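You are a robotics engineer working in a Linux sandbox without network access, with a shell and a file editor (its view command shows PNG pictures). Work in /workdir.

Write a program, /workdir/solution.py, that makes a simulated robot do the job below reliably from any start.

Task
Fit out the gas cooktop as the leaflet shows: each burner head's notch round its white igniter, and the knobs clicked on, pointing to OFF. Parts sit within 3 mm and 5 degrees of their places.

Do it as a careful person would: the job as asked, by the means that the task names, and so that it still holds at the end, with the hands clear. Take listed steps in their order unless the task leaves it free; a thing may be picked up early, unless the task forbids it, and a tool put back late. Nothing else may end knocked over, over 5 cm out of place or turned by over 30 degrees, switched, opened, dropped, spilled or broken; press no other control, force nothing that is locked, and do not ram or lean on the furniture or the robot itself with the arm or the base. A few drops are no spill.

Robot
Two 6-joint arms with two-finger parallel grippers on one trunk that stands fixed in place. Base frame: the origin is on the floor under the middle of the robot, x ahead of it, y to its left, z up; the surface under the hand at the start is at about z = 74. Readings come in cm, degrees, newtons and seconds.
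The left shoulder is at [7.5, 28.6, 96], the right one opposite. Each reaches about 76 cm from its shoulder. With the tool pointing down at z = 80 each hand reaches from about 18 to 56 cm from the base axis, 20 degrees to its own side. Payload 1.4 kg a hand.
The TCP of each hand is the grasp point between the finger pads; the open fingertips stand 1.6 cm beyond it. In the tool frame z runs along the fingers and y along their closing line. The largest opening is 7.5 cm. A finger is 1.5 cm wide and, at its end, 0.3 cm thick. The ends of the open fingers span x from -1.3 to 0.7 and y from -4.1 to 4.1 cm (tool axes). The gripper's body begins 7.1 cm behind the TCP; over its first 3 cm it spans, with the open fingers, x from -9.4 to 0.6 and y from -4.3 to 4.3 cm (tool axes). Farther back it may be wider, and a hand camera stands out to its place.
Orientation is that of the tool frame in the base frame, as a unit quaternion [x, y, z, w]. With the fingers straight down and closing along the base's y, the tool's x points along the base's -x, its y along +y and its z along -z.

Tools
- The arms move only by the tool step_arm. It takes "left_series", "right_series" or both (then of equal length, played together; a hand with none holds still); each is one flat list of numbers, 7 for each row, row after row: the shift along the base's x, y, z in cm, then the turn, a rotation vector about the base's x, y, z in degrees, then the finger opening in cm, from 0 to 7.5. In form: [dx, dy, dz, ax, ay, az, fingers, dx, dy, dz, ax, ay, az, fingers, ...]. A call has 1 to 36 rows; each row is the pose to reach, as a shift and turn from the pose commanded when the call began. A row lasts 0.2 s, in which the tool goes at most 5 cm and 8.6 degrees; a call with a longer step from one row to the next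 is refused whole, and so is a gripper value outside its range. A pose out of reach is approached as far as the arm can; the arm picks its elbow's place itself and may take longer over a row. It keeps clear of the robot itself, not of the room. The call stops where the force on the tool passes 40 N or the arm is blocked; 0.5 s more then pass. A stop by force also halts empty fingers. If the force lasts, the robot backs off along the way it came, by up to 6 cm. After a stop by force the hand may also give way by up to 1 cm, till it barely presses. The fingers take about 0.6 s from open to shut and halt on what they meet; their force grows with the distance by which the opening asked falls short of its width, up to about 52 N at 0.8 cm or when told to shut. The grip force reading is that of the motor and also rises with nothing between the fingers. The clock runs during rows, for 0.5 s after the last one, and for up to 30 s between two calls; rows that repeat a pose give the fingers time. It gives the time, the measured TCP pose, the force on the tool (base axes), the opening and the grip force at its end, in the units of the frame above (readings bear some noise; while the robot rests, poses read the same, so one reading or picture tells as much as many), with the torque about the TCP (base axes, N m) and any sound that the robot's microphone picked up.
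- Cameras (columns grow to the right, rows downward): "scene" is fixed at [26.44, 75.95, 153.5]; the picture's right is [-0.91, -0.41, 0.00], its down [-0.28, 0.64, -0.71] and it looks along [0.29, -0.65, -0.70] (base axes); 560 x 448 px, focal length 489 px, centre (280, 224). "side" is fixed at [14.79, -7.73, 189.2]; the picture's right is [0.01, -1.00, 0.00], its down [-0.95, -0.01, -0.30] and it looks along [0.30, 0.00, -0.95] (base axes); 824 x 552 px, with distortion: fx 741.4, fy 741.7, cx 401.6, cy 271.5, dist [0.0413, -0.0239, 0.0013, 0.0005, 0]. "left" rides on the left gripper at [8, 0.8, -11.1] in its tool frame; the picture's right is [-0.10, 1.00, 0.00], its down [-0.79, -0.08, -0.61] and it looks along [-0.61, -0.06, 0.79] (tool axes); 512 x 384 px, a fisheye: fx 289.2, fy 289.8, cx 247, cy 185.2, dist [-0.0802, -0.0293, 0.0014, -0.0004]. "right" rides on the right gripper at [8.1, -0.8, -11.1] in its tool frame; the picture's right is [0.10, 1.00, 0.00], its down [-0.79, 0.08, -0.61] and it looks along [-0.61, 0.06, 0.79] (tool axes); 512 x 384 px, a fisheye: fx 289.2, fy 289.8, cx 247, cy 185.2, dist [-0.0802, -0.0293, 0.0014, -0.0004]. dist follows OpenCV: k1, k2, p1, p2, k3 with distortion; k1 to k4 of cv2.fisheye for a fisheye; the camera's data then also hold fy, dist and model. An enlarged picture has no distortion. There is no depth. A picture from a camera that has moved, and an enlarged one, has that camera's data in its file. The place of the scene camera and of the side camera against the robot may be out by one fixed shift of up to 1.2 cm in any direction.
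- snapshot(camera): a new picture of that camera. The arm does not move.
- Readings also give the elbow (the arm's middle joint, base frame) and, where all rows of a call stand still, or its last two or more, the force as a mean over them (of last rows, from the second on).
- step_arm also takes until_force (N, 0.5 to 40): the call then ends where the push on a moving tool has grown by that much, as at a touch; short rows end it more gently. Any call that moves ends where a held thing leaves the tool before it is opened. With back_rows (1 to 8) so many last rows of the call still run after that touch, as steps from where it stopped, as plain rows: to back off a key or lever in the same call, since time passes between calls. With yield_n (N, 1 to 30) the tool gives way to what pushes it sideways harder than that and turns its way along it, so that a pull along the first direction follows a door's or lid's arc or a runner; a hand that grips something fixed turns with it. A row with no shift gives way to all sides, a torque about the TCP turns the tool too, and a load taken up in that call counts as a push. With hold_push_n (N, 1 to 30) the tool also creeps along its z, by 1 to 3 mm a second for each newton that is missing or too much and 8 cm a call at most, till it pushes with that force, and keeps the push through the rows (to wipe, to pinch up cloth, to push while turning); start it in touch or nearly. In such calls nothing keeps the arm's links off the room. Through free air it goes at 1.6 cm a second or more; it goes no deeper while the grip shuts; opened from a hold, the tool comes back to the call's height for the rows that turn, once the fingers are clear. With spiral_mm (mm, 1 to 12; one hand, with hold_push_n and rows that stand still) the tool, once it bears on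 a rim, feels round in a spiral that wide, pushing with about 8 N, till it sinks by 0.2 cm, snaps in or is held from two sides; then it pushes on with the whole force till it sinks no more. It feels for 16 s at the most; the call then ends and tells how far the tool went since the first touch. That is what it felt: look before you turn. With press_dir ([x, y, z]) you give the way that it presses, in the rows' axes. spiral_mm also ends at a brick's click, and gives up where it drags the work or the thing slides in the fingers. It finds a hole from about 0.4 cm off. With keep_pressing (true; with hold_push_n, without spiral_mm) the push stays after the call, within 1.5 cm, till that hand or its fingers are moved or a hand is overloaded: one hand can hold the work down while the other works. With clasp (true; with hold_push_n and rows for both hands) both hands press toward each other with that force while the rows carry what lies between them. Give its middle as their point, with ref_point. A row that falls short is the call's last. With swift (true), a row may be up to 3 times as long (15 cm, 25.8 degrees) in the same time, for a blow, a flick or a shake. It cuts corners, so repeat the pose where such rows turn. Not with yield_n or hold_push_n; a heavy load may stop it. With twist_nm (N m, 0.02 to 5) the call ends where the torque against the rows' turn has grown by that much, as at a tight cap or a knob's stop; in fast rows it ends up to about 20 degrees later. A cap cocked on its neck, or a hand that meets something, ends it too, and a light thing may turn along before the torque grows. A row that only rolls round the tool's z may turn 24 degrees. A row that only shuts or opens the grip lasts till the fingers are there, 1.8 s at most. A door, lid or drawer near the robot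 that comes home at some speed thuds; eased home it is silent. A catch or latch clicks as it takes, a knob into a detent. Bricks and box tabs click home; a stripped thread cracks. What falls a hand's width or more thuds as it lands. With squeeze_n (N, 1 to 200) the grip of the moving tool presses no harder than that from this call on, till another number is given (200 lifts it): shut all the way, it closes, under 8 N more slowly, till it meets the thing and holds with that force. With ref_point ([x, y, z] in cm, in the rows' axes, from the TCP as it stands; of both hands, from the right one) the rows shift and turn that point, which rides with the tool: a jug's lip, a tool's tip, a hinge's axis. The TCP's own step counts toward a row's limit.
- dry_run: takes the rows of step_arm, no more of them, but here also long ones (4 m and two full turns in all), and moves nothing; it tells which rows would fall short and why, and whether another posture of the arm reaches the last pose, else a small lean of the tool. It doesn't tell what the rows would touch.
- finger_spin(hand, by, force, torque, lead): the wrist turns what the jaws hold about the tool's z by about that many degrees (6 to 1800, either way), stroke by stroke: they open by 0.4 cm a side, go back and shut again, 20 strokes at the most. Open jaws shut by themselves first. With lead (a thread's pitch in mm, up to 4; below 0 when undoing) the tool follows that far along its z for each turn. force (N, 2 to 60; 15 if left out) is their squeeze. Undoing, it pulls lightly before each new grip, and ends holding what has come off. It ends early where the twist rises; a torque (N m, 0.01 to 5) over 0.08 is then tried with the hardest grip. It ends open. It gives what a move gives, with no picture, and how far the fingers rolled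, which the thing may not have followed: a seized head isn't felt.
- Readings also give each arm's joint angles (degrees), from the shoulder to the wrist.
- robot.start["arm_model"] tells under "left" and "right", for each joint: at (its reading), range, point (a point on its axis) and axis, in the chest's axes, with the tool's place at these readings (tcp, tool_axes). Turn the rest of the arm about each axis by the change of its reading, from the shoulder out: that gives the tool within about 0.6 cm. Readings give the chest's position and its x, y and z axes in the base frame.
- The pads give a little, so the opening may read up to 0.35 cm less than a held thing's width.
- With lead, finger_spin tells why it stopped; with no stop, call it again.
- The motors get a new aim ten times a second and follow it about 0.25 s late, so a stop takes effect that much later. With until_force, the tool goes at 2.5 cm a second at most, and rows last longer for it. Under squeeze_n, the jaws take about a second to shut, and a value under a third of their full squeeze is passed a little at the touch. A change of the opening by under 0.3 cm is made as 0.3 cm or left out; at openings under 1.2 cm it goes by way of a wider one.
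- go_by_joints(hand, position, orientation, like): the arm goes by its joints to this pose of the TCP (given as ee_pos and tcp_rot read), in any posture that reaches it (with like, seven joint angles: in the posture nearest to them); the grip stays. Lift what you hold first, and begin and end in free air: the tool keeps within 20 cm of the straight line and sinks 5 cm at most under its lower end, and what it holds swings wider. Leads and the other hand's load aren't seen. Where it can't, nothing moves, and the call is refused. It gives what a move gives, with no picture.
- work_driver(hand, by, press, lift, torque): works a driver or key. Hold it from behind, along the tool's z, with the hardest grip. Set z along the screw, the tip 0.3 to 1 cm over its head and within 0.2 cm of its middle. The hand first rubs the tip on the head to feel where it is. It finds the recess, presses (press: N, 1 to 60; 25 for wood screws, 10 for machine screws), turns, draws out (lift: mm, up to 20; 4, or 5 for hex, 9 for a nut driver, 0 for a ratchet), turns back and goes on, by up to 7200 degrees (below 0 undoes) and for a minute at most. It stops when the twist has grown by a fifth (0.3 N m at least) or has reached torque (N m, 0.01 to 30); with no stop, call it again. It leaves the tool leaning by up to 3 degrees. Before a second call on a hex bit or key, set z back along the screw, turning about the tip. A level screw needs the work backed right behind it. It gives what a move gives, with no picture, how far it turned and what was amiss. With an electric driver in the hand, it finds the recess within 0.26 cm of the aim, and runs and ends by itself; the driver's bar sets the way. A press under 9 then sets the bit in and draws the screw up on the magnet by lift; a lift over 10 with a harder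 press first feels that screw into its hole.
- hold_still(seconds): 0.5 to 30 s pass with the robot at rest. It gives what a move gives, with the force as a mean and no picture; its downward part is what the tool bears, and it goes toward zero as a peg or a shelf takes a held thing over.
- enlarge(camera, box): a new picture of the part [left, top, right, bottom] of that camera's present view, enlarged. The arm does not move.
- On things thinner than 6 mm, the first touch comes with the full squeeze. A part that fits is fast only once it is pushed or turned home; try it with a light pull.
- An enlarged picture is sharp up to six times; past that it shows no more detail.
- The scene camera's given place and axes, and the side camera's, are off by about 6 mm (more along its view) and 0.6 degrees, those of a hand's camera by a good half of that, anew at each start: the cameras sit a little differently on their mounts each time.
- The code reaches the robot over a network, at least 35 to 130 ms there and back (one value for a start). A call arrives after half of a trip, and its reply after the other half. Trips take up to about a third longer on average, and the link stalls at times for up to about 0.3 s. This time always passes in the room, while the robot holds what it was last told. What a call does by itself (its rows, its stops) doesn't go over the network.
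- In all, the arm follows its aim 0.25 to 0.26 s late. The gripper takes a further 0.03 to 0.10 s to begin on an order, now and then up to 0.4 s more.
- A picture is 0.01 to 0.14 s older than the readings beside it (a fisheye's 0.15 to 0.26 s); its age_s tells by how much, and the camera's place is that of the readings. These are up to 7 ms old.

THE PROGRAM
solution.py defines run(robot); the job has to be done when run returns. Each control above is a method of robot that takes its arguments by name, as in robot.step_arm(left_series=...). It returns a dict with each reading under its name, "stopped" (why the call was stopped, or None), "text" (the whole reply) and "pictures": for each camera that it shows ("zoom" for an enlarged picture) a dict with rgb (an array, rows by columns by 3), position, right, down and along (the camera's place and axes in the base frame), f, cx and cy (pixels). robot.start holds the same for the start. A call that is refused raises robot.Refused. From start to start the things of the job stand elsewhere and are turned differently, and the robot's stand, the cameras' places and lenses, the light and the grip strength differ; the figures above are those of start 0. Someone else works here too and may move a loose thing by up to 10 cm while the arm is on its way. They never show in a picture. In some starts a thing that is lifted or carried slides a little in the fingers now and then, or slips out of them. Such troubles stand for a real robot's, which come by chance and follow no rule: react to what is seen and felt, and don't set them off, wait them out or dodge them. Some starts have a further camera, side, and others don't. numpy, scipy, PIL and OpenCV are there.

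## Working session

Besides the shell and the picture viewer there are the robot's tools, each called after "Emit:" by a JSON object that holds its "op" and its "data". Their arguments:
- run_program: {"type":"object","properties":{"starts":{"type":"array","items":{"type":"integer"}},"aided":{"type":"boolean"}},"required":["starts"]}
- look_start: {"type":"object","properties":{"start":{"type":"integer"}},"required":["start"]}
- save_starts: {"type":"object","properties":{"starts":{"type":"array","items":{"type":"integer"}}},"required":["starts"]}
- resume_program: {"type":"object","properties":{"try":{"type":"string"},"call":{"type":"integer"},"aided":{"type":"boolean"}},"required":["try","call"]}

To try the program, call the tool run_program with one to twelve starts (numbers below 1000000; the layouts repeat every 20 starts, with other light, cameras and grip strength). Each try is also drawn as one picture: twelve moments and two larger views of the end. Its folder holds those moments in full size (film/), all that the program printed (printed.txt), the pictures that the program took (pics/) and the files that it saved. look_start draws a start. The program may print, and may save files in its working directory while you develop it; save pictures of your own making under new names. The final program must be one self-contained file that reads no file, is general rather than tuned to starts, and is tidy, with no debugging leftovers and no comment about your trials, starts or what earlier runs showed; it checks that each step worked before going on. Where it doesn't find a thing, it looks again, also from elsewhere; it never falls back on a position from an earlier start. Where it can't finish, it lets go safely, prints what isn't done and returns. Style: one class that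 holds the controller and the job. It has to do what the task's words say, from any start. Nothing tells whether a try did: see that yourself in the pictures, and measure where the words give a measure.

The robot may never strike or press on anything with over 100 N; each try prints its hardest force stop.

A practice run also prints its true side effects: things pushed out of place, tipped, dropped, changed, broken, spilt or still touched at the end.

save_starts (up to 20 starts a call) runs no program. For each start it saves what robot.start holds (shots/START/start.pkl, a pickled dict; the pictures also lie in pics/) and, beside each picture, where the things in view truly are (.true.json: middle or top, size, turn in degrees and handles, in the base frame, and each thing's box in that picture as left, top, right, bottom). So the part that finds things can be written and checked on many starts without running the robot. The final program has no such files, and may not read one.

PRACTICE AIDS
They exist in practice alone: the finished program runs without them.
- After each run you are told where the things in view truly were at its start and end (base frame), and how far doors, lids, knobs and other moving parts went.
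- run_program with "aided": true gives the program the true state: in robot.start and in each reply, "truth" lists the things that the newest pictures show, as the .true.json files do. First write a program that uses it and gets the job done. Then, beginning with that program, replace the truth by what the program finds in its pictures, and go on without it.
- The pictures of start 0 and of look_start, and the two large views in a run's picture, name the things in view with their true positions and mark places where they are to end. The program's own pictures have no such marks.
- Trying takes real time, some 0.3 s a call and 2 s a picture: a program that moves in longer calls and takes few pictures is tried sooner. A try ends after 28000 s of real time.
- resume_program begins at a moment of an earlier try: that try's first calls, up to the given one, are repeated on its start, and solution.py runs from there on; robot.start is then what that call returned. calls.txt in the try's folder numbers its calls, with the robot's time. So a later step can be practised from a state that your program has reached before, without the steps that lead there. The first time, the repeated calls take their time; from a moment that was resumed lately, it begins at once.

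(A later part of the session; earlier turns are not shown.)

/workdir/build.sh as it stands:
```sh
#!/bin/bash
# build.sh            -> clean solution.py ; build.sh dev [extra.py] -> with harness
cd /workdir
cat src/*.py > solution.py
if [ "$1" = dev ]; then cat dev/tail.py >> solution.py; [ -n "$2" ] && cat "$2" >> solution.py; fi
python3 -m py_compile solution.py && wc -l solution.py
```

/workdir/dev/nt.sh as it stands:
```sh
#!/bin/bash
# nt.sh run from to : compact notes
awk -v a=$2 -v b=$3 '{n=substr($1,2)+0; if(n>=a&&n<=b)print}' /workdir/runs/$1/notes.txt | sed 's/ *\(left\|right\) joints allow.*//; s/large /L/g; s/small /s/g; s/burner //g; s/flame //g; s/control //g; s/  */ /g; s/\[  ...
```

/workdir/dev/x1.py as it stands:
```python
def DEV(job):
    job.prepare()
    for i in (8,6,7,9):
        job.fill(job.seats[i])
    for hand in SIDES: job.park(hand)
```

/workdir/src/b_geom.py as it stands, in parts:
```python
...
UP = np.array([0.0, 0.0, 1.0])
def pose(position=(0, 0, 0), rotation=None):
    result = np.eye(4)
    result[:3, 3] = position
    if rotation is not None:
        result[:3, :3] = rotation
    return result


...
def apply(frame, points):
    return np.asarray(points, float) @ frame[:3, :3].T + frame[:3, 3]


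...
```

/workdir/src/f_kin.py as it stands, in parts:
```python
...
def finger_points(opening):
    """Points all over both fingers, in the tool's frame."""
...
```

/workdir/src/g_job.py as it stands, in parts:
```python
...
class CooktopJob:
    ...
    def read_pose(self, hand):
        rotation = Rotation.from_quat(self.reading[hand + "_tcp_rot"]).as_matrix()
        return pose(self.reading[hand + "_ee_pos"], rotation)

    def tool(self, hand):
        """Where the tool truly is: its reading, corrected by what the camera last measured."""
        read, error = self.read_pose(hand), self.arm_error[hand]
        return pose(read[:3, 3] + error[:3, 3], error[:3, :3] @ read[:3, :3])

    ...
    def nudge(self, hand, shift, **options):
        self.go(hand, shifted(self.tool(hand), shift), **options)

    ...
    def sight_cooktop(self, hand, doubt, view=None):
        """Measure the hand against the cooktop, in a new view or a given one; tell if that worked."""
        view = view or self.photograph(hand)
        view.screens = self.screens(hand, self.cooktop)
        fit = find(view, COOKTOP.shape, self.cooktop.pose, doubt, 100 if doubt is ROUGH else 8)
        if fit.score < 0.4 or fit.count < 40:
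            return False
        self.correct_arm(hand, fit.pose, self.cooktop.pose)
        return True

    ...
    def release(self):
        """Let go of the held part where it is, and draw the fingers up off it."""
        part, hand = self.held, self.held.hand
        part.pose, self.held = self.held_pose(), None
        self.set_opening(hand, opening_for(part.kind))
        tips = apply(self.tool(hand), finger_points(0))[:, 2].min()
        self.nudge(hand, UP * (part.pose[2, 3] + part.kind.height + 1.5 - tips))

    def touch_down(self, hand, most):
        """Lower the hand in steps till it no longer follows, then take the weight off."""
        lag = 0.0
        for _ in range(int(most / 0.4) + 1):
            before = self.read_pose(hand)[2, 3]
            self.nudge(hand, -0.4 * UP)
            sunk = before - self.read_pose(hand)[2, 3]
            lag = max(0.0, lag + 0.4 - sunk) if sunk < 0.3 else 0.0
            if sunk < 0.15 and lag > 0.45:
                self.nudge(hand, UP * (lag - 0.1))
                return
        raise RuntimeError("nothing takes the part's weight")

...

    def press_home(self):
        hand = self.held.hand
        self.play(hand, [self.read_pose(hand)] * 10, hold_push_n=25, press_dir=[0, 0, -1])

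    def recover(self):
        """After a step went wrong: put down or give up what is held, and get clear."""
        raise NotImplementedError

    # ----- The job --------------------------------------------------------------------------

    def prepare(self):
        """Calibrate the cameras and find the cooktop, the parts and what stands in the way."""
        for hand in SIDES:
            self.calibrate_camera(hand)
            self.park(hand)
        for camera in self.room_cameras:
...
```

Emit:
{"op": "run_program", "data": {"starts": [17,10,7], "aided": true}}

```text
start 17: the program ran to its end; ended at 121 s after 91 calls; force stops 0; side effects: ck knob0 is still touched; picture: runs/009_start17/film.png
truly, at the start (base frame, cm): large burner head middle [49.9, 37.0, 75.3], turned -100.0 degrees; large flame ring middle [36.9, 3.1, 74.7], turned -169.0 degrees; large burner cap middle [65.7, -36.9, 74.7], turned -3.0 degrees; burner grate middle [65.5, 41.0, 76.9], turned 16.0 degrees; small burner head middle [46.7, 52.4, 75.2], turned -26.0 degrees; small flame ring middle [53.1, -35.2, 74.7], turned 5.0 degrees; small burner cap middle [32.4, -22.2, 74.7], turned 115.0 degrees; burner grate middle [61.6, -21.9, 76.9], turned -102.0 degrees; control knob middle [31.4, 10.3, 75.2], turned -132.0 degrees; control knob middle [30.9, 32.0, 75.2], turned -171.0 degrees
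truly, at the end (base frame, cm): large burner head middle [49.9, 37.0, 75.3], turned -100.0 degrees; large flame ring middle [36.9, 3.1, 74.7], turned -169.0 degrees; large burner cap middle [65.7, -36.9, 74.7], turned -3.0 degrees; burner grate middle [65.5, 41.0, 76.9], turned 16.0 degrees; small burner head middle [46.7, 52.4, 75.2], turned -26.0 degrees; small flame ring middle [53.1, -35.2, 74.7], turned 5.0 degrees; small burner cap middle [32.4, -22.2, 74.7], turned 115.0 degrees; burner grate middle [61.6, -21.9, 76.9], turned -102.0 degrees; control knob middle [65.4, 41.0, 79.7], turned -50.0 degrees; control knob middle [30.9, 32.0, 75.2], turned -171.0 degrees; cooktop leaflet middle [82.2, 7.4, 87.3], turned -90.0 degrees
^^^^^^^^^^^^^^^^^^^^^^^^^^^^^^^^^^
  File "solution.py", line 1601, in w
    try: r=fn(self,*a,**k)
           ~~^^^^^^^^^^^^^
  File "solution.py", line 1383, in pick
    raise RuntimeError(f"the fingers do not get round the {kind.name}")
RuntimeError: the fingers do not get round the burner grate

start 10: the program ran to its end; ended at 125 s after 92 calls; force stops 0; side effects: ck knob1 is still touched; picture: runs/009_start10/film.png
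truly, at the start (base frame, cm): large burner head middle [26.5, 27.5, 75.2], turned 77.0 degrees; large flame ring middle [31.3, -3.1, 74.7], turned -34.0 degrees; large burner cap middle [48.1, -32.8, 74.7], turned -173.0 degrees; burner grate middle [70.0, 37.0, 76.9], turned 169.0 degrees; small burner head middle [48.3, 47.4, 75.2], turned 174.0 degrees; small flame ring middle [42.2, -23.4, 74.7], turned 159.0 degrees; small burner cap middle [42.0, -41.8, 74.7], turned -110.0 degrees; burner grate middle [63.1, -32.5, 76.9], turned -104.0 degrees; control knob middle [39.5, 22.9, 75.2], turned 92.0 degrees; control knob middle [37.5, 30.4, 75.2], turned -91.0 degrees
truly, at the end (base frame, cm): large burner head middle [26.5, 27.5, 75.2], turned 77.0 degrees; large flame ring middle [31.3, -3.1, 74.7], turned -34.0 degrees; large burner cap middle [48.1, -32.8, 74.7], turned -173.0 degrees; burner grate middle [67.7, 36.8, 76.9], turned 170.0 degrees; small burner head middle [48.3, 47.4, 75.2], turned 174.0 degrees; small flame ring middle [42.2, -23.4, 74.7], turned 159.0 degrees; small burner cap middle [42.0, -41.8, 74.7], turned -110.0 degrees; burner grate middle [63.1, -32.5, 76.9], turned -104.0 degrees; control knob middle [39.5, 22.9, 75.2], turned 92.0 degrees; control knob middle [67.6, 36.9, 80.3], turned -56.0 degrees; cooktop leaflet middle [80.6, 4.6, 87.3], turned -90.0 degrees
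 line 1601, in w
    try: r=fn(self,*a,**k)
           ~~^^^^^^^^^^^^^
  File "solution.py", line 1373, in pick
    sight(FINE)
    ~~~~~^^^^^^
  File "solution.py", line 1367, in sight
    raise RuntimeError(f"the {kind.name} is not where it was")
RuntimeError: the burner grate is not where it was

start 7: the program ran to its end; ended at 93 s after 71 calls; force stops 1, the hardest at 41 N; side effects: none; picture: runs/009_start7/film.png
truly, at the start (base frame, cm): large burner head middle [35.4, -6.1, 75.2], turned 100.0 degrees; large flame ring middle [37.8, -15.7, 74.7], turned -8.0 degrees; large burner cap middle [42.7, -43.0, 74.7], turned -144.0 degrees; burner grate middle [69.6, 34.9, 76.9], turned 74.0 degrees; small burner head middle [28.9, 18.9, 75.2], turned -125.0 degrees; small flame ring middle [34.5, -27.8, 74.7], turned -70.0 degrees; small burner cap middle [51.2, -29.8, 74.7], turned 53.0 degrees; burner grate middle [69.3, -37.3, 76.9], turned 143.0 degrees; control knob middle [51.4, 22.9, 75.2], turned -160.0 degrees; control knob middle [46.3, 38.4, 75.2], turned 71.0 degrees
truly, at the end (base frame, cm): large burner head middle [35.4, -6.1, 75.2], turned 100.0 degrees; large flame ring middle [37.8, -15.7, 74.7], turned -8.0 degrees; large burner cap middle [42.7, -43.0, 74.7], turned -144.0 degrees; burner grate middle [69.6, 34.9, 76.9], turned 74.0 degrees; small burner head middle [28.9, 18.9, 75.2], turned -125.0 degrees; small flame ring middle [34.5, -27.8, 74.7], turned -70.0 degrees; small burner cap middle [51.2, -29.8, 74.7], turned 53.0 degrees; burner grate middle [69.3, -37.3, 76.9], turned 143.0 degrees; control knob middle [51.4, 22.9, 75.2], turned -160.0 degrees; control knob middle [45.2, 2.5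, 78.9], turned -89.0 degrees; cooktop leaflet middle [80.6, -1.4, 87.3], turned -96.0 degrees
 line 958, in play
    raise RuntimeError(f"the {hand} arm was stopped: {self.reading['stopped']}")
RuntimeError: the left arm was stopped: stopped in row 1 (left hand): the force on the tool passed its limit at 41 N (the readings are from after the stop); the commanded pose is now the measured one
```

```bash
cd /workdir; dev/nt.sh 009_start17 52 80 260; echo; dev/nt.sh 009_start7 62 72 330
```

```text
[52] find knob s0.77 c500 d[-0.03 -0.08 -0.04] r[-0. 0.1 0. ] 0.3s
[52] err [0.28 0.53 0.27] [1.19 -1.63 0.88]
[53] ~l n2 d[0.01 -0. -2.83] r1.0 got[-0.14 -0.04 -2.68] F[-0.4 1. 0.6] w5.31/0.0 {'until_force': 15} 
[54] find knob s0.68 c456 d[-0.01 0. 0.05] r[0.1 -0. 0.1] 0.3s
[54] err [0.29 0.52 0.22] [1.14 -1.55 0.88]
[55] ~l n2 d[0. 0. 0.] r0.0 got[0.12 -0.05 0.03] F[-0.7 -0.5 0.1] w3.48/57.0 
[56] find knob s0.60 c411 d[0.06 -0.12 0.05] r[0.3 0.1 -0.1] 0.7s
[56] held (31.46,10.71,74.05 y-41.6 l0.3) in tool [0.3 -0.02 2.14] [-0.26 -0.01 -0.96] truth[-0.06 -0.51 0.04] y-42 l0
[56] insert knob (45.31,12.99,77.70 y-0.0 l0.0)
[56] travel left T(45.09,13.16,79.85 h-30.1 t15.3)
[57] ~l n4 d[0. 0. 7.45] r0.0 got[-0.02 -0.02 7.29] F[0.1 0.1 -0.5] w3.48/57.6 
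[58] ~l n8 d[13.71 2.2 0.16] r41.6 got[13.83 2.28 0.2 ] F[-2.2 -0.1 -0.1] w3.48/57.0 
[59] find cooktop s0.83 c262 d[0.19 0.13 0.1 ] r[-0.2 -0.5 0.4] 0.7s
[59] err [0.19 0.46 0.27] [1.38 -1.02 0.46]
[60] find knob s0.61 c423 d[0.02 -0. -0.02] r[-0. -0.1 -0.3] 0.4s
[60] held (45.34,13.00,81.56 y-0.9 l0.2) in tool [0.28 -0.01 2.17] [-0.26 -0.01 -0.97] truth[-0.15 -0.5 0.03] y-1 l0
[60] line_up (45.31,12.99,77.70 y-0.0 l0.0) 1.65
[61] ~l n7 d[-0.04 -0.02 -1.91] r1.0 got[-0.16 -0.06 -1.82] F[-0.3 0.5 0.2] w3.48/57.0 
[62] find knob s0.64 c286 d[-0. 0.02 0.03] r[0.1 -0.1 -0.2] 0.3s
[62] held (45.19,12.97,79.77 y-0.2 l0.2) in tool [0.29 0.01 2.14] [-0.26 -0.01 -0.97] truth[-0.19 -0.47 0.02] y0 l0
[62] find cooktop s0.84 c38 d[-0.03 -0.01 0.01] r[-0. 0.1 -0.1] 0.1s
[63] find cooktop s0.82 c247 d[-0.01 0. -0. ] r[0. 0.1 -0. ] 0.6s
[63] err [0.2 0.46 0.26] [1.36 -1.08 0.47]
[64] ~l n7 d[0.12 0.02 -0.41] r0.3 got[0.12 -0.03 -0.45] F[0.2 -0.2 -0.3] w3.48/56.9 
[65] find knob s0.64 c296 d[-0.01 -0.02 -0.02] r[-0.2 -0. -0.3] 0.3s
[65] held (45.29,12.93,79.29 y-0.1 l0.3) in tool [0.3 -0.02 2.15] [-0.26 -0.01 -0.97] truth[-0.2 -0.63 0. ] y1 l0
[65] find cooktop s0.83 c34 d[0.09 0.1 -0.04] r[-0. 0.1 0. ] 0.1s
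[66] find cooktop s0.83 c250 d[0.07 0.16 -0.01] r[-0. 0. 0.2] 0.6s
[66] err [0.14 0.35 0.25] [1.39 -1.13 0.25]
[67] ~l n7 d[0.06 0.17 0.06] r0.4 got[-0.03 0.2 0.05] F[-0.3 0.3 -0.8] w3.48/57.2 
[68] find knob s0.64 c299 d[0.04 -0.02 -0. ] r[0. -0. 0.1] 0.3s
[68] held (45.26,13.00,79.33 y0.2 l0.1) in tool [0.26 -0.02 2.17] [-0.26 -0.01 -0.97] truth[-0.16 -0.5 0.06] y1 l0
[68] find cooktop s0.91 c23 d[-0.02 -0.04 -0. ] r[-0. 0. 0.] 0.1s
[69] find cooktop s0.82 c243 d[0.01 -0.05 0.01] r[-0. -0.1 -0.1] 0.6s
[69] err [0.14 0.37 0.26] [1.42 -1.08 0.33]
[69] lower (45.31,12.99,78.30 y-0.0 l0.0)
[70] ~l n2 d[0. 0. -1.12] r0.0 got[0.09 -0.04 -1.14] F[0. -0.6 0.4] w3.48/57.1 
[71] find knob s0.59 c261 d[-0.04 0.01 0.01] r[-0.1 -0. 0. ] 0.7s
[71] held (45.31,12.99,78.21 y0.3 l0.3) in tool [0.29 -0.03 2.14] [-0.26 -0.01 -0.97] truth[-0.1 -0.49 -0.02] y1 l0
[71] find cooktop s0.71 c56 d[-0.04 -0.01 -0.02] r[-0.1 0. 0. ] 0.1s
[71] err [0.18 0.39 0.28] [1.51 -1.11 0.3 ]
[71] -> -0.06
[71] press_home
[72] ~l n11 d[0. 0. 0.] r0.0 got[-0.06 -0.01 -0.85] F[-4.5 1.9 24.6] w3.48/56.8 {'hold_push_n': 25, 'press_dir': [0, 0, -1]} heard: snap
[73] find knob s0.56 c235 d[-0.02 0.03 0.03] r[0.3 0.8 -0.2] 0.6s
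[73] held (45.27,13.03,77.42 y0.1 l0.7) in tool [0.31 -0.01 2.1 ] [-0.27 -0. -0.96] truth[-0.08 -0.52 0.27] y1 l0
[73] find cooktop s0.77 c92 d[-0.07 0.02 -0.33] r[0. -0. -0.] 0.1s
[73] err [0.25 0.37 0.61] [1.5 -1.08 0.31]
[73] release
[74] ~l n2 d[0. 0. 0.] r0.0 got[0.05 -0.12 0.33] F[-0.9 0.5 0. ] w5.28/0.0 
[75] ~l n3 d[0. 0. 3.17] r0.0 got[-0.15 0.16 1.39] F[0.2 0.3 0.2] w5.28/0.0 
[76] find knob s0.69 c324 d[0.18 -0.06 0.43] r[0.1 0.1 0.2] 0.3s
[76] find cooktop s0.81 c173 d[0.14 -0.08 0.43] r[0. 0. -0.1] 0.1s
[76] err [0.1 0.43 0.18] [1.48 -1.12 0.41]
[76] => [('knob', '(45.35,12.99,77.70 y0.3 l0.1)', True, 'truth[-0.15 -0.49 -0.01] y1 l0')]
[76] fill grate
[76] check_table
[77] plan move 112.6 right T(59.29,-20.89,80.25 h-11.6 t30.0) -> T(33.98,-43.69,80.25 h40.0 t30.0) final=False
[77] plan move 1.3 left T(62.95,40.89,80.17 h16.1 t40.0) -> T(54.76,18.49,83.77 h-0.0 t40.0) final=True
[77] pick left grate T(-2.91,0.00,6.17 h-0.0 t40.0)
[78] ~l n2 d[0. 0. 0.] r0.0 got[-0.01 -0.03 0.04] F[-0.5 0.8 -0.2] w3.25/33.5 
[78] travel left T(62.95,40.89,80.17 h16.1 t40.0)
[79] ~l n3 d[0. 0. 3.13] r0.0 got[0.01 0.02 3.15] F[-0.5 0. -0.7] w3.25/33.3 heard: pop
[80] ~l n14 d[18.06 27.66 -0.02] r51.1 got[18.26 27.58 0.13] F[-2. -0.1 -1.1] w3.25/33.9 

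[62] find knob s0.59 c431 d[0.04 0.02 -0.03] r[-0.1 -0. 1.8] 0.9s
[62] held (45.90,1.91,81.66 y1.4 l1.0) in tool [0.53 -0.01 1.98] [-0.34 -0. -0.94] truth[-0.19 0.37 0.03] y0 l1
[62] line_up (45.35,2.08,77.70 y-0.0 l0.0) 1.65
[63] ~l n7 d[-0.53 0.14 -2.01] r1.7 got[-0.63 0.26 -1.93] F[0.3 -0.9 -0.1] w3.42/53.8 
[64] find knob s0.68 c303 d[0.02 -0.03 0. ] r[-0.1 0.1 -0.3] 0.3s
[64] yaw -2 ev15.2
[64] held (45.26,2.16,79.73 y-2.3 l0.5) in tool [0.5 -0. 1.99] [-0.34 -0. -0.94] truth[-0.27 0.23 0.06] y-2 l1
[64] find cooktop s0.76 c188 d[0.14 0.18 -0.08] r[0. 0.1 0.2] 0.2s
[64] err [0.31 -0.5 0.11] [1.44 -1.91 -2.67]
[65] ~l n7 d[0.2 0.03 -0.44] r2.5 got[0.18 0.06 -0.44] F[-0.5 0. 0.8] w3.42/53.8 
[66] find knob s0.67 c306 d[0.03 -0.02 0. ] r[-0. -0.1 1.3] 0.3s
[66] yaw -2 ev13.7
[66] held (45.35,2.08,79.35 y-0.3 l0.3) in tool [0.48 0.02 1.99] [-0.34 -0. -0.94] truth[-0.15 0.41 0.04] y0 l0
[66] find cooktop s0.77 c172 d[0.03 -0.01 -0.01] r[-0. 0. 0.] 0.1s
[66] err [0.29 -0.49 0.12] [1.46 -1.93 -2.7 ]
[66] lower (45.35,2.08,78.30 y-0.0 l0.0)
[67] ~l n2 d[0. 0. -1.14] r0.0 got[0.05 -0.02 -1.31] F[-1. 0.7 0.8] w3.42/53.4 
[68] find knob s0.61 c273 d[-0.05 0.03 0.07] r[-0.1 0.3 0.6] 0.3s
[68] yaw -2 ev16.3
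[68] held (45.32,2.11,78.12 y-1.0 l0.4) in tool [0.49 -0.03 1.91] [-0.34 0. -0.94] truth[-0.13 0.39 -0.03] y0 l0
[68] find cooktop s0.72 c163 d[-0.04 0.01 -0.06] r[-0. 0. -0.] 0.2s
[68] err [0.33 -0.5 0.17] [1.51 -1.97 -2.69]
[68] -> -0.12
[68] press_home
[69] ~l n11 d[0. 0. 0.] r0.0 got[-0.07 0.03 -0.7 ] F[-5.4 2.9 24.9] w3.42/53.5 {'hold_push_n': 25, 'press_dir': [0, 0, -1]} heard: snap
[70] find knob s0.59 c266 d[0.03 0.04 -0.03] r[0.5 0. 0.4] 0.7s
[70] held (45.32,2.16,77.44 y1.2 l0.6) in tool [0.53 0.01 1.94] [-0.35 0. -0.94] truth[-0.13 0.34 0.25] y1 l0
[70] find cooktop s0.72 c159 d[-0.05 0.02 -0.31] r[0.1 -0.1 0.1] 0.2s
[70] err [0.39 -0.5 0.48] [1.4 -1.92 -2.78]
[70] release
[71] ~l n2 d[0. 0. 0.] r0.0 got[-0.44 -0.14 0.17] F[-2.8 1.2 5.6] w5.31/0.0 stopped in row 1 (left hand): the force on the tool passed its limit at 41 N (the readings are from after the stop); the commanded pose is now the measured one stops so far: 1, the hardest at 41 N | stopped in row 1 (left hand): the force on the tool pas
[71] !! TROUBLE in release the left arm was stopped: stopped in row 1 (left hand): the force on the tool passed its limit at 41 N (the readings are from after the stop); the commanded pose is now the measured one
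[71] Traceback (most recent call last):
[71] END 149s real, cpu 30s
```

```bash
cd /workdir; cat > solution.py <<'EOF'
import numpy as np
def run(robot):
    def show(tag,r):
        extra=[l for l in r['text'].split('\n') if l.strip() and not l.startswith(('left_','right_','chest','clock','truth')) and 'joints allow' not in l]
        print(tag,r['left_ee_pos'],r['left_contact_force'],r['left_gripper_width'],extra)
    def mv(dz,w=0,n=2,**k):
        r=robot.step_arm(left_series=[0,0,dz,0,0,0,w]*n,**k); show(f'mv {dz} {w} {k}',r); return r
    print(robot.start['left_ee_pos'])
    r=mv(0,0,11,hold_push_n=25,press_dir=[0,0,-1]); print(list(r.keys()))
    show('hold',robot.hold_still(seconds=1))
    mv(0)
    mv(0.3)
    mv(0.3)
    mv(0.3)
    mv(0,5.3)
    mv(1,5.3)
    mv(1,5.3)
    mv(1,5.3)
EOF
```

```text
(no output)
```

Emit:
{"op": "resume_program", "data": {"try": "009_start17", "call": 71, "aided": true}}

```text
start 17: the program ran to its end; ended at 108 s after 10 calls; force stops 0; side effects: none; picture: runs/010_start17/film.png
truly, at the start (base frame, cm): large burner head middle [49.9, 37.0, 75.3], turned -100.0 degrees; large flame ring middle [36.9, 3.1, 74.7], turned -169.0 degrees; large burner cap middle [65.7, -36.9, 74.7], turned -3.0 degrees; burner grate middle [65.5, 41.0, 76.9], turned 16.0 degrees; small burner head middle [46.7, 52.4, 75.2], turned -26.0 degrees; small flame ring middle [53.1, -35.2, 74.7], turned 5.0 degrees; small burner cap middle [32.4, -22.2, 74.7], turned 115.0 degrees; burner grate middle [61.6, -21.9, 76.9], turned -102.0 degrees; control knob middle [31.4, 10.3, 75.2], turned -132.0 degrees; control knob middle [30.9, 32.0, 75.2], turned -171.0 degrees
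truly, at the end (base frame, cm): large burner head middle [49.9, 37.0, 75.3], turned -100.0 degrees; large flame ring middle [36.9, 3.1, 74.7], turned -169.0 degrees; large burner cap middle [65.7, -36.9, 74.7], turned -3.0 degrees; burner grate middle [65.5, 41.0, 76.9], turned 16.0 degrees; small burner head middle [46.7, 52.4, 75.2], turned -26.0 degrees; small flame ring middle [53.1, -35.2, 74.7], turned 5.0 degrees; small burner cap middle [32.4, -22.2, 74.7], turned 115.0 degrees; burner grate middle [61.6, -21.9, 76.9], turned -102.0 degrees; control knob middle [45.2, 12.5, 78.9], turned -89.0 degrees; control knob middle [30.9, 32.0, 75.2], turned -171.0 degrees; cooktop leaflet middle [82.2, 7.4, 87.3], turned -90.0 degrees
[44.91, 12.81, 80.11]
mv 0 0 {'hold_push_n': 25, 'press_dir': [0, 0, -1]} [44.86, 12.8, 79.28] [-2.7, 1.3, 25.0] 3.48 ['heard: snap']
['stopped', 'text', 'clock', 'left_ee_pos', 'left_tcp_rot', 'left_contact_force', 'left_mean force', 'left_wrist_torque', 'left_gripper_width', 'left_finger_force', 'left_joint angles', 'left_elbow', 'right_ee_pos', 'right_tcp_rot', 'right_contact_force', 'right_mean force', 'right_wrist_torque', 'right_gripper_width', 'right_finger_force', 'right_joint angles', 'right_elbow', "left joints allow a turn about the tool's z of", 'chest position', 'chest axes', 'heard', 'truth', 'pictures']
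hold [44.86, 12.8, 79.28] [-1.7, 2.0, 24.4] 3.48 []
mv 0 0 {} [44.86, 12.79, 79.28] [-1.8, 1.4, 24.9] 3.48 []
mv 0.3 0 {} [44.88, 12.76, 79.37] [-3.8, 1.8, 19.2] 3.48 []
mv 0.3 0 {} [44.88, 12.71, 79.41] [-2.4, 1.2, 14.6] 3.48 []
mv 0.3 0 {} [44.92, 12.74, 79.47] [-2.6, 0.8, 8.2] 3.48 []
mv 0 5.3 {} [44.93, 12.65, 79.58] [-0.1, 0.3, 0.2] 5.28 []
mv 1 5.3 {} [44.88, 12.74, 79.89] [-0.5, -0.4, -1.4] 5.28 []
mv 1 5.3 {} [44.93, 12.8, 80.81] [-0.7, 0.5, -0.6] 5.28 []
mv 1 5.3 {} [44.93, 12.83, 81.8] [1.0, 0.1, -1.7] 5.28 []
```

```bash
cd /workdir; python3 - <<'EOF'
p='/workdir/src/g_job.py'; s=open(p).read()
a=s.index('    def press_home(self):'); b=s.index('    def recover(self):')
s=s[:a]+'''    def press_home(self):
        """Push the held knob down, a little harder each time, till it clicks; then ease off."""
        hand = self.held.hand
        top, rest = self.read_pose(hand)[2, 3], self.reading[hand + "_contact_force"][2]
        way, clicked, push = 0.0, False, 0.0
        while not clicked and push < 33 and way < 4.5:
            step = 0.35 if push < 20 else 0.2
            self.nudge(hand, -step * UP)
            way += step
            push = self.reading[hand + "_contact_force"][2] - rest
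            clicked = "snap" in str(self.reading.get("heard"))
        self.nudge(hand, UP * (way - min(top - self.read_pose(hand)[2, 3], 0.6)))
        return clicked

'''+s[b:]
a=s.index('        tips = apply(self.tool(hand), finger_points(0))[:, 2].min()'); b=s.index('    def touch_down(')
s=s[:a]+'''        self.raise_tips(hand, part.pose[2, 3] + part.kind.height + 1.5)

    def raise_tips(self, hand, height):
        for _ in range(4):
            missing = height - apply(self.tool(hand), finger_points(0))[:, 2].min()
            if missing < 0.6:
                return
            self.nudge(hand, UP * missing)
        raise RuntimeError(f"the {hand} hand does not rise")

'''+s[b:]
s=s.replace("if fit.score < 0.4 or fit.count < 40:","if fit.score < 0.4 or fit.count < 50:")
open(p,'w').write(s)
EOF
./build.sh dev dev/x1.py
```

```text
1677 solution.py
```

Emit:
{"op": "run_program", "data": {"starts": [17,10,7], "aided": true}}

```text
start 17: the program ran to its end; ended at 80 s after 58 calls; force stops 0; side effects: none; picture: runs/011_start17/film.png
truly, at the start (base frame, cm): large burner head middle [49.9, 37.0, 75.3], turned -100.0 degrees; large flame ring middle [36.9, 3.1, 74.7], turned -169.0 degrees; large burner cap middle [65.7, -36.9, 74.7], turned -3.0 degrees; burner grate middle [65.5, 41.0, 76.9], turned 16.0 degrees; small burner head middle [46.7, 52.4, 75.2], turned -26.0 degrees; small flame ring middle [53.1, -35.2, 74.7], turned 5.0 degrees; small burner cap middle [32.4, -22.2, 74.7], turned 115.0 degrees; burner grate middle [61.6, -21.9, 76.9], turned -102.0 degrees; control knob middle [31.4, 10.3, 75.2], turned -132.0 degrees; control knob middle [30.9, 32.0, 75.2], turned -171.0 degrees
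truly, at the end (base frame, cm): large burner head middle [49.9, 37.0, 75.3], turned -100.0 degrees; large flame ring middle [36.9, 3.1, 74.7], turned -169.0 degrees; large burner cap middle [65.7, -36.9, 74.7], turned -3.0 degrees; burner grate middle [65.5, 41.0, 76.9], turned 16.0 degrees; small burner head middle [46.7, 52.4, 75.2], turned -26.0 degrees; small flame ring middle [53.1, -35.2, 74.7], turned 5.0 degrees; small burner cap middle [32.4, -22.2, 74.7], turned 115.0 degrees; burner grate middle [61.6, -21.9, 76.9], turned -102.0 degrees; control knob middle [31.3, 10.3, 75.2], turned -110.0 degrees; control knob middle [30.9, 32.0, 75.2], turned -171.0 degrees
^^^^^^^^^^^^^^^^^^^^^^^^^^^^^^^^^^^
  File "solution.py", line 958, in play
    raise RuntimeError(f"the {hand} arm was stopped: {self.reading['stopped']}")
RuntimeError: the left arm was stopped: stopped in row 4 (left hand): the held thing left the tool; the commanded pose is now the measured one

start 10: the program ran to its end; ended at 102 s after 73 calls; force stops 0; side effects: ck knob1 is still touched; picture: runs/011_start10/film.png
truly, at the start (base frame, cm): large burner head middle [26.5, 27.5, 75.2], turned 77.0 degrees; large flame ring middle [31.3, -3.1, 74.7], turned -34.0 degrees; large burner cap middle [48.1, -32.8, 74.7], turned -173.0 degrees; burner grate middle [70.0, 37.0, 76.9], turned 169.0 degrees; small burner head middle [48.3, 47.4, 75.2], turned 174.0 degrees; small flame ring middle [42.2, -23.4, 74.7], turned 159.0 degrees; small burner cap middle [42.0, -41.8, 74.7], turned -110.0 degrees; burner grate middle [63.1, -32.5, 76.9], turned -104.0 degrees; control knob middle [39.5, 22.9, 75.2], turned 92.0 degrees; control knob middle [37.5, 30.4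, 75.2], turned -91.0 degrees
truly, at the end (base frame, cm): large burner head middle [26.5, 27.5, 75.2], turned 77.0 degrees; large flame ring middle [31.3, -3.1, 74.7], turned -34.0 degrees; large burner cap middle [48.1, -32.8, 74.7], turned -173.0 degrees; burner grate middle [70.0, 37.0, 76.9], turned 169.0 degrees; small burner head middle [48.3, 47.4, 75.2], turned 174.0 degrees; small flame ring middle [42.2, -23.4, 74.7], turned 159.0 degrees; small burner cap middle [42.0, -41.8, 74.7], turned -110.0 degrees; burner grate middle [63.1, -32.5, 76.9], turned -104.0 degrees; control knob middle [39.5, 22.9, 75.2], turned 92.0 degrees; control knob middle [45.1, 7.3, 80.5], turned -88.0 degrees; cooktop leaflet middle [80.6, 4.6, 87.3], turned -90.0 degrees
.35)
    ~~~~~~~~~~~~^^^^^^^^^^^^^^^^^^^^^^^^^
  File "solution.py", line 1618, in w
    try: r=fn(self,*a,**k)
           ~~^^^^^^^^^^^^^
  File "solution.py", line 1452, in line_up
    raise RuntimeError(f"the {part.kind.name} cannot be lined up")
RuntimeError: the control knob cannot be lined up

start 7: the program ran to its end; ended at 236 s after 175 calls; force stops 0; side effects: none; picture: runs/011_start7/film.png
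truly, at the start (base frame, cm): large burner head middle [35.4, -6.1, 75.2], turned 100.0 degrees; large flame ring middle [37.8, -15.7, 74.7], turned -8.0 degrees; large burner cap middle [42.7, -43.0, 74.7], turned -144.0 degrees; burner grate middle [69.6, 34.9, 76.9], turned 74.0 degrees; small burner head middle [28.9, 18.9, 75.2], turned -125.0 degrees; small flame ring middle [34.5, -27.8, 74.7], turned -70.0 degrees; small burner cap middle [51.2, -29.8, 74.7], turned 53.0 degrees; burner grate middle [69.3, -37.3, 76.9], turned 143.0 degrees; control knob middle [51.4, 22.9, 75.2], turned -160.0 degrees; control knob middle [46.3, 38.4, 75.2], turned 71.0 degrees
truly, at the end (base frame, cm): large burner head middle [35.4, -6.1, 75.2], turned 100.0 degrees; large flame ring middle [37.8, -15.7, 74.7], turned -8.0 degrees; large burner cap middle [42.7, -43.0, 74.7], turned -144.0 degrees; burner grate middle [57.6, 8.0, 80.5], turned 90.0 degrees; small burner head middle [28.9, 18.9, 75.2], turned -125.0 degrees; small flame ring middle [34.5, -27.8, 74.7], turned -70.0 degrees; small burner cap middle [51.2, -29.8, 74.7], turned 53.0 degrees; burner grate middle [57.6, -11.9, 80.5], turned 180.0 degrees; control knob middle [45.2, -6.5, 78.9], turned -89.0 degrees; control knob middle [45.2, 2.5, 78.9], turned -89.0 degrees
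```

```bash
cd /workdir; dev/nt.sh 011_start17 55 60 230; echo; dev/nt.sh 011_start10 53 73 150 | grep -v '^\[[0-9]*\] err'
```

```text
[55] ~l n2 d[0.03 0.07 -0.13] r0.0 got[0.02 0.08 -0.2 ] F[0.3 0.7 1.5] w5.31/0.1 
[56] ~l n2 d[0. 0. 0.] r0.0 got[0.09 -0.03 -0.04] F[-1.1 0.4 -0.2] w3.48/57.3 
[57] find knob s0.57 c403 d[0.03 -0. 0.02] r[0. -0.1 0.7] 1.0s
[57] held (31.52,10.81,74.02 y-40.9 l0.0) in tool [0.28 -0.06 1.92] [-0.26 0. -0.97] truth[-0.12 -0.61 -0.03] y-42 l0
[57] insert knob (45.32,12.98,77.70 y0.0 l0.0)
[57] travel left T(45.15,13.15,79.62 h-30.7 t15.0)
[58] ~l n4 d[0. 0. 7.48] r0.0 got[-0.02 0.03 7.19] F[-0.6 -0.4 -1.4] w0.0/41.2 stopped in row 4 (left hand): the held thing left the tool; the commanded pose is now the measured one stopped in row 4 (left hand): the held thing lef
[58] !! TROUBLE in travel the left arm was stopped: stopped in row 4 (left hand): the held thing left the tool; the commanded pose is now the measured one
[58] Traceback (most recent call last):
[58] END 133s real, cpu 26s

[53] find knob s0.73 c501 d[-0. 0. 0.02] r[0. 0. -0.3] 0.3s
[54] ~l n2 d[0.06 0.17 -0.14] r0.0 got[-0.09 0.27 -0.26] F[-1. -0.4 0.4] w5.29/0.0 
[55] ~l n2 d[0.15 -0.1 0.12] r0.0 got[0.28 -0.08 0.13] F[-0.2 -1.4 -0.3] w5.29/0.1 
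[56] ~l n2 d[0. 0. 0.] r0.0 got[0.03 -0.02 -0.01] F[0.8 0. 1.7] w3.45/58.9 
[57] find knob s0.65 c458 d[0.12 0.09 0.07] r[0.4 0.5 -0.5] 0.3s
[57] held (37.49,30.51,74.07 y-2.5 l0.6) in tool [0.36 0.02 1.96] [-0.27 0. -0.96] truth[0.2 -0. -0.08] y-1 l1
[57] insert knob (45.13,7.60,77.70 y0.2 l0.0)
[57] travel left T(44.99,7.72,79.68 h-48.8 t15.8)
[58] ~l n4 d[0. 0. 7.43] r0.0 got[0.06 -0.15 7.39] F[0.8 0.6 -0.3] w3.45/59.3 
[59] ~l n11 d[7.56 -22.75 0.04] r2.7 got[7.54 -22.91 0.21] F[-2.3 0. -0.9] w3.45/59.0 
[60] find cooktop s0.72 c324 d[-0.16 -0.59 0.16] r[-0.7 0.1 -0.4] 0.7s
[61] find knob s0.63 c439 d[0.01 -0.05 -0.08] r[-0.2 -0.3 0.1] 0.3s
[61] held (45.25,7.83,81.47 y0.3 l0.5) in tool [0.34 -0. 2.05] [-0.27 0. -0.96] truth[0.06 -0.13 0.02] y1 l1
[61] line_up (45.13,7.60,77.70 y0.2 l0.0) 1.65
[62] ~l n7 d[-0.1 -0.22 -1.82] r0.5 got[-0.13 0.03 -1.92] F[0.3 -0.5 0.3] w3.45/58.9 
[63] find knob s0.67 c312 d[0.01 -0. -0.01] r[-0.2 -0.1 -0.2] 0.3s
[63] held (45.10,7.86,79.54 y0.3 l0.3) in tool [0.33 0.01 2.06] [-0.26 0. -0.96] truth[-0. -0.16 0.05] y1 l0
[63] find cooktop s0.74 c94 d[0.16 -0.04 -0.14] r[0. 0. -0.] 0.1s
[64] ~l n7 d[0.19 -0.29 -0.32] r0.3 got[0.2 -0.32 -0.32] F[0.3 0.8 -0.1] w3.45/59.1 
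[65] find knob s0.68 c309 d[-0.02 0. 0.01] r[0.1 0.1 -0.1] 0.3s
[65] held (45.12,7.58,79.36 y0.0 l0.3) in tool [0.34 -0.01 2.04] [-0.26 0. -0.96] truth[0.17 -0.17 -0.07] y1 l0
[65] find cooktop s0.70 c102 d[-0.11 0.03 0.09] r[0. 0.1 0.1] 0.1s
[66] ~l n7 d[-0.11 0.05 0.1 ] r0.3 got[-0.17 0.19 0.06] F[0. -0.1 0.3] w3.45/58.7 
[67] find knob s0.66 c310 d[-0. 0.03 0. ] r[-0. -0.1 -0. ] 0.3s
[67] held (45.07,7.77,79.32 y0.2 l0.3) in tool [0.36 0.01 2.03] [-0.26 0. -0.96] truth[0.03 -0.17 -0.03] y1 l0
[67] find cooktop s0.71 c100 d[0.04 0.06 -0.02] r[0. 0.1 0. ] 0.1s
[68] ~l n7 d[0.11 -0.12 0.03] r0.4 got[0.16 -0.11 0.18] F[-0.3 0.3 0.5] w3.45/59.3 
[69] find knob s0.65 c297 d[0.03 -0.02 -0.02] r[-0. 0.1 -0. ] 0.3s
[69] held (45.22,7.60,79.48 y0.1 l0.1) in tool [0.34 0.02 2.06] [-0.26 0. -0.96] truth[0.08 -0.2 0.01] y1 l0
[69] find cooktop s0.68 c103 d[-0.01 0.07 0.01] r[-0.1 0. 0.1] 0.1s
[70] ~l n7 d[-0.1 0.06 -0.12] r0.2 got[-0.07 0.17 -0.2 ] F[-1.2 0.2 0.3] w3.45/59.0 
[71] find knob s0.66 c304 d[-0.01 -0.01 0.03] r[0. -0. 0.1] 0.3s
[71] held (45.15,7.72,79.29 y0.2 l0.2) in tool [0.33 0. 2.03] [-0.26 0. -0.96] truth[0.05 -0.11 -0. ] y2 l0
[71] find cooktop s0.73 c100 d[0.03 -0.03 -0.03] r[0. 0. 0.] 0.1s
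[72] ~l n7 d[0.01 -0.14 0.04] r0.2 got[-0.06 -0.33 0.02] F[0.9 -0.5 -0.2] w3.45/59.2 
[73] find knob s0.67 c303 d[-0.02 0.01 -0.04] r[-0.1 -0.1 -0.1] 0.3s
[73] held (45.04,7.41,79.29 y0.3 l0.3) in tool [0.36 -0.01 2.07] [-0.26 0. -0.97] truth[0.06 -0.12 0. ] y2 l0
[73] find cooktop s0.71 c115 d[-0.05 0.02 -0.01] r[-0.1 0. 0. ] 0.2s
[73] !! TROUBLE in line_up the knob cannot be lined up
[73] Traceback (most recent call last):
[73] END 184s real, cpu 35s
```

```bash
cd /workdir; dev/nt.sh 011_start7 68 112 170 | grep -v '^\[[0-9]*\] err'
```

```text
[68] find knob s0.66 c297 d[-0.03 0.01 -0.01] r[0. 0. 1.3] 0.3s
[68] yaw -2 ev13.6
[68] held (45.37,2.06,79.40 y-0.2 l0.2) in tool [0.46 0.01 1.9 ] [-0.35 -0. -0.94] truth[-0.17 0.34 -0.01] y0 l0
[68] find cooktop s0.74 c165 d[0.02 0.06 0.01] r[0. 0. 0.] 0.2s
[68] lower (45.35,2.08,78.30 y-0.0 l0.0)
[69] ~l n2 d[0. 0. -1.16] r0.0 got[-0.01 -0.02 -1.17] F[-0.5 -0.3 0.9] w3.45/54.4 
[70] find knob s0.57 c255 d[-0. 0.02 0.03] r[0.3 0.2 1.5] 0.7s
[70] yaw -2 ev16.0
[70] held (45.35,2.01,78.24 y1.1 l0.5) in tool [0.47 0.01 1.87] [-0.35 0. -0.94] truth[-0.15 0.4 -0.05] y1 l0
[70] find cooktop s0.73 c170 d[-0.05 -0.09 -0.01] r[-0.1 -0. -0. ] 0.2s
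[70] -> -0.05
[70] press_home
[71] ~l n2 d[0. 0. -0.35] r0.0 got[-0.03 -0.05 -0.33] F[0.1 0.4 0.3] w3.45/53.9 
[72] ~l n2 d[0. 0. -0.35] r0.0 got[0. 0.04 -0.13] F[-1. 1.6 7.2] w3.45/54.1 
[73] ~l n2 d[0. 0. -0.35] r0.0 got[0.02 0.01 -0.11] F[-0.7 0.4 12.7] w3.45/54.3 
[74] ~l n2 d[0. 0. -0.35] r0.0 got[-0.04 0. -0.12] F[-1.4 2.9 17.1] w3.45/53.6 
[75] ~l n2 d[0. 0. -0.35] r0.0 got[-0.04 0.04 -0.12] F[-2.2 2.3 19.3] w3.45/53.6 heard: snap
[76] ~l n2 d[0. 0. 1.15] r0.0 got[0.03 -0.07 0.24] F[-3.1 1.8 2.9] w3.45/53.9 
[76] -> True
[77] find knob s0.56 c255 d[0.01 -0. 0.02] r[0.1 -0.1 0.3] 0.8s
[77] yaw -2 ev14.7
[77] held (45.34,2.04,77.70 y1.4 l0.3) in tool [0.45 0.02 1.86] [-0.35 0. -0.94] truth[-0.14 0.47 -0.01] y1 l0
[77] find cooktop s0.69 c151 d[-0.07 -0.08 0.02] r[0. -0.1 -0.1] 0.2s
[77] release
[78] ~l n2 d[0. 0. 0.] r0.0 got[0.06 0.08 0.01] F[0.3 0.2 0.2] w5.34/0.0 
[79] ~l n3 d[0. 0. 3.7] r0.0 got[0.03 0.03 3.22] F[1.3 -0.3 -1.1] w5.34/0.1 
[80] find knob s0.75 c345 d[0.07 0.1 0.09] r[-0. -0. -0.] 0.3s
[80] find cooktop s0.78 c214 d[0.04 0.05 0.06] r[-0.1 0. -0.1] 0.2s
[80] => [('knob', '(45.38,2.12,77.72 y-0.0 l0.1)', True, 'truth[-0.17 0.38 -0.03] y1 l0')]
[80] fill grate
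[80] check_table
[82] plan move 3.5 right T(66.94,-35.83,79.98 h-36.8 t55.0) -> T(54.43,7.58,83.58 h-0.0 t55.0) final=True
[82] plan move 2.1 left T(66.92,35.25,80.12 h-15.8 t45.0) -> T(54.67,7.58,83.72 h-0.0 t45.0) final=True
[82] pick left grate T(0.00,3.03,6.12 h-90.0 t45.0)
[83] ~l n2 d[0. 0. 0.] r0.0 got[0.03 -0.05 0.1 ] F[0. 0.7 -0.8] w2.84/0.1 
[83] travel left T(66.92,35.25,80.12 h-15.8 t45.0)
[84] ~l n2 d[0. 0. 1.48] r0.0 got[0.02 -0.02 1.54] F[-0.8 -1. -0.2] w2.84/0.1 
[85] ~l n16 d[21.93 33.19 -0.32] r66.9 got[21.89 32.99 -0.19] F[-1.3 -0.3 -0.2] w2.84/0.0 
[86] find grate s0.68 c296 d[-0.67 0.16 0.26] r[0.4 2.2 -0.4] 0.5s
[87] ~l n7 d[-0.11 -0.02 -2.12] r2.4 got[-0.1 0.14 -1.89] F[-0.2 -0.3 0.1] w2.84/0.1 
[88] find grate s0.72 c338 d[0.24 0.11 -0.01] r[0.1 -0. 0.2] 0.3s
[89] ~l n2 d[-0.03 0.08 -2.19] r0.4 got[-0.15 0.15 -2.24] F[-0.7 -0.6 0.7] w2.84/0.1 {'until_force': 15} 
[90] find grate s0.73 c346 d[-0. -0.03 0.02] r[-0. -0.1 0.1] 0.2s
[91] ~l n2 d[0. 0. 0.] r0.0 got[0.11 -0.03 -0.02] F[-0.6 0.1 1.8] w0.67/53.7 
[92] find grate s0.74 c352 d[0.07 0.02 0.01] r[0. -0. -0.1] 0.3s
[92] held (69.84,34.49,74.01 y74.0 l0.0) in tool [2.09 0.02 6.42] [-0.71 -0. -0.71] truth[-0.24 0.41 0.04] y164 l0
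[92] insert grate (57.70,7.57,77.60 y90.0 l0.0)
[92] travel left T(54.64,7.55,83.61 h0.1 t45.1)
[93] ~l n4 d[0. 0. 8.08] r0.0 got[-1.13 0.1 6.48] F[0.5 1.1 -4.6] w0.67/54.2 
[94] ~l n15 d[-11.42 -28.08 1.57] r16.6 got[-11.47 -28.15 2.21] F[-1. 1.3 -4.6] w0.67/53.7 
[95] find cooktop s0.74 c171 d[0.77 -0.29 0.38] r[-1.4 -1.9 -0.6] 0.6s
[96] find grate s0.76 c365 d[-0.02 -0.06 0.01] r[-0.3 -0.2 0. ] 0.2s
[96] held (57.01,7.72,82.63 y89.0 l3.4) in tool [2.04 -0. 6.46] [-0.7 -0. -0.71] truth[-0.19 0.43 0.03] y179 l4
[96] line_up (57.70,7.57,77.60 y90.0 l0.0) 0.71
[97] ~l n7 d[0.52 0.11 -4.1 ] r3.6 got[0.39 0.29 -4.45] F[-0.2 0. -3.6] w0.67/54.9 
[98] find grate s0.74 c363 d[0.01 -0. -0.02] r[0.1 0. -0. ] 0.2s
[98] held (57.51,7.88,78.21 y90.3 l1.1) in tool [2.05 0.01 6.48] [-0.71 -0. -0.71] truth[-0.25 0.47 0.05] y-180 l1
[98] find cooktop s0.63 c222 d[0.09 -0.04 -0.13] r[-0. -0.1 0. ] 0.2s
[99] ~l n7 d[0.2 -0.23 -0.07] r1.2 got[0.1 -0.16 -0.13] F[-0.3 -1.4 -3.9] w0.67/53.7 
[100] find grate s0.75 c363 d[0.03 -0.04 -0. ] r[-0.2 -0. 0. ] 0.3s
[100] held (57.65,7.67,78.25 y89.9 l0.3) in tool [2.03 0.04 6.51] [-0.7 -0. -0.71] truth[-0.24 0.33 -0.1 ] y-180 l0
[100] find cooktop s0.63 c221 d[-0.01 0.01 0.12] r[-0.1 0. -0. ] 0.2s
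[100] lower (57.70,7.57,77.60 y90.0 l0.0)
[101] ~l n2 d[0. 0. -0.62] r0.0 got[0.17 0.04 -0.51] F[-3.1 1.6 -4.6] w0.67/54.0 
[102] find grate s0.73 c356 d[-0.07 0.02 0.03] r[0.2 0.1 0.1] 0.3s
[102] held (57.82,7.64,77.67 y90.1 l0.2) in tool [2.03 -0.03 6.47] [-0.71 -0. -0.71] truth[-0.21 0.36 -0.01] y-180 l0
[102] find cooktop s0.64 c211 d[0.07 -0. -0.02] r[0. 0.2 0. ] 0.2s
[102] -> 0.08
[102] release
[103] ~l n2 d[0. 0. 0.] r0.0 got[1.07 -0.37 0.86] F[0.3 0.2 -1. ] w2.78/0.1 
[104] ~l n2 d[0. 0. 1.98] r0.0 got[0.2 -0.09 1.89] F[0.2 -0.7 -1.8] w2.78/0.0 
[105] find grate s0.71 c346 d[-0. 0.09 0.05] r[-0. 0.1 -0.2] 0.3s
[105] find cooktop s0.67 c170 d[-0.22 -0.04 0.01] r[0. -0. -0.2] 0.2s
[105] => [('grate', '(57.81,7.61,77.63 y89.9 l0.1)', True, 'truth[-0.2 0.38 0.02] y-180 l0')]
[105] fill grate
[105] check_table
[106] plan move 2.4 right T(67.03,-35.90,80.05 h-36.8 t50.0) -> T(54.53,-12.42,83.65 h-0.0 t50.0) final=True
[106] pick right grate T(0.00,3.16,6.05 h-90.0 t50.0)
[106] travel left T(14.00,58.00,97.00 h70.0 t0.0)
[107] ~l n2 d[0. 0. 1.09] r0.0 got[-0.05 -0.03 1.19] F[0.9 0.7 -0.8] w2.78/0.1 
[108] ~l n25 d[-33. 48.39 7.26] r66.7 got[-33. 48.57 7.42] F[-1.3 -1.5 -0.8] w2.78/0.1 
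[109] ~l n5 d[-9.02 2.67 1.89] r15.0 got[-8.98 2.71 1.82] F[-0.2 -1.3 0.3] w2.78/0.1 
[110] ~r n2 d[0. 0. 0.] r0.0 got[-0.04 0.01 -0.04] F[0.3 -0.6 0. ] w2.84/0.1 
[110] travel right T(67.03,-35.90,80.05 h-36.8 t50.0)
[111] ~r n25 d[49.96 22.33 -13.18] r59.2 got[49.83 22.34 -13.15] F[-1.4 0.6 -0.4] w2.84/0.1 
[112] ~r n2 d[2.99 -0.29 0. ] r0.0 got[3.09 -0.26 0.1 ] F[-3.4 0.2 0.7] w2.84/0.1 
```

```bash
cd /workdir; cat > solution.py <<'EOF'
import numpy as np
from scipy.spatial.transform import Rotation as R
def run(robot):
    def mv(d,w,n=1):
        d=np.array(d,float); rows=[[*(d*(i+1)/n),0,0,0,w] for i in range(n)]
        r=robot.step_arm(left_series=np.ravel(rows+rows[-1:]).tolist()); return r
    def look(tag,r):
        t=robot.enlarge(camera='left',box=[100,0,400,300])['truth']
        g=min([x for x in t if 'grate' in x['name']],key=lambda x:abs(x['centre'][1]-35))
        z=R.from_quat(r['left_tcp_rot']).as_matrix()[:,2]
        print(tag,r['left_ee_pos'],'tilt %.1f'%np.degrees(np.arccos(-z[2])),r['left_contact_force'],r['left_gripper_width'],g['centre'],g['tilt'],g['yaw'],r['stopped'] or '')
    h=np.radians(-15.8); u=np.array([np.cos(h),np.sin(h),0])
    for k,back in enumerate((1.6,1.4,1.4)):
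        mv(-u*back,2.8); r=mv([0,0,0],0); look(f'grip{k}',r)
        r=mv([0,0,5],0,2); look(' up',r)
        mv(-u*9,0,3); r=mv(u*9,0,3); robot.hold_still(seconds=4); look(' moved',r)
        r=mv([0,0,-5],0,3); r=mv([0,0,0],2.8); look(' down',r)
EOF
```

```text
(no output)
```

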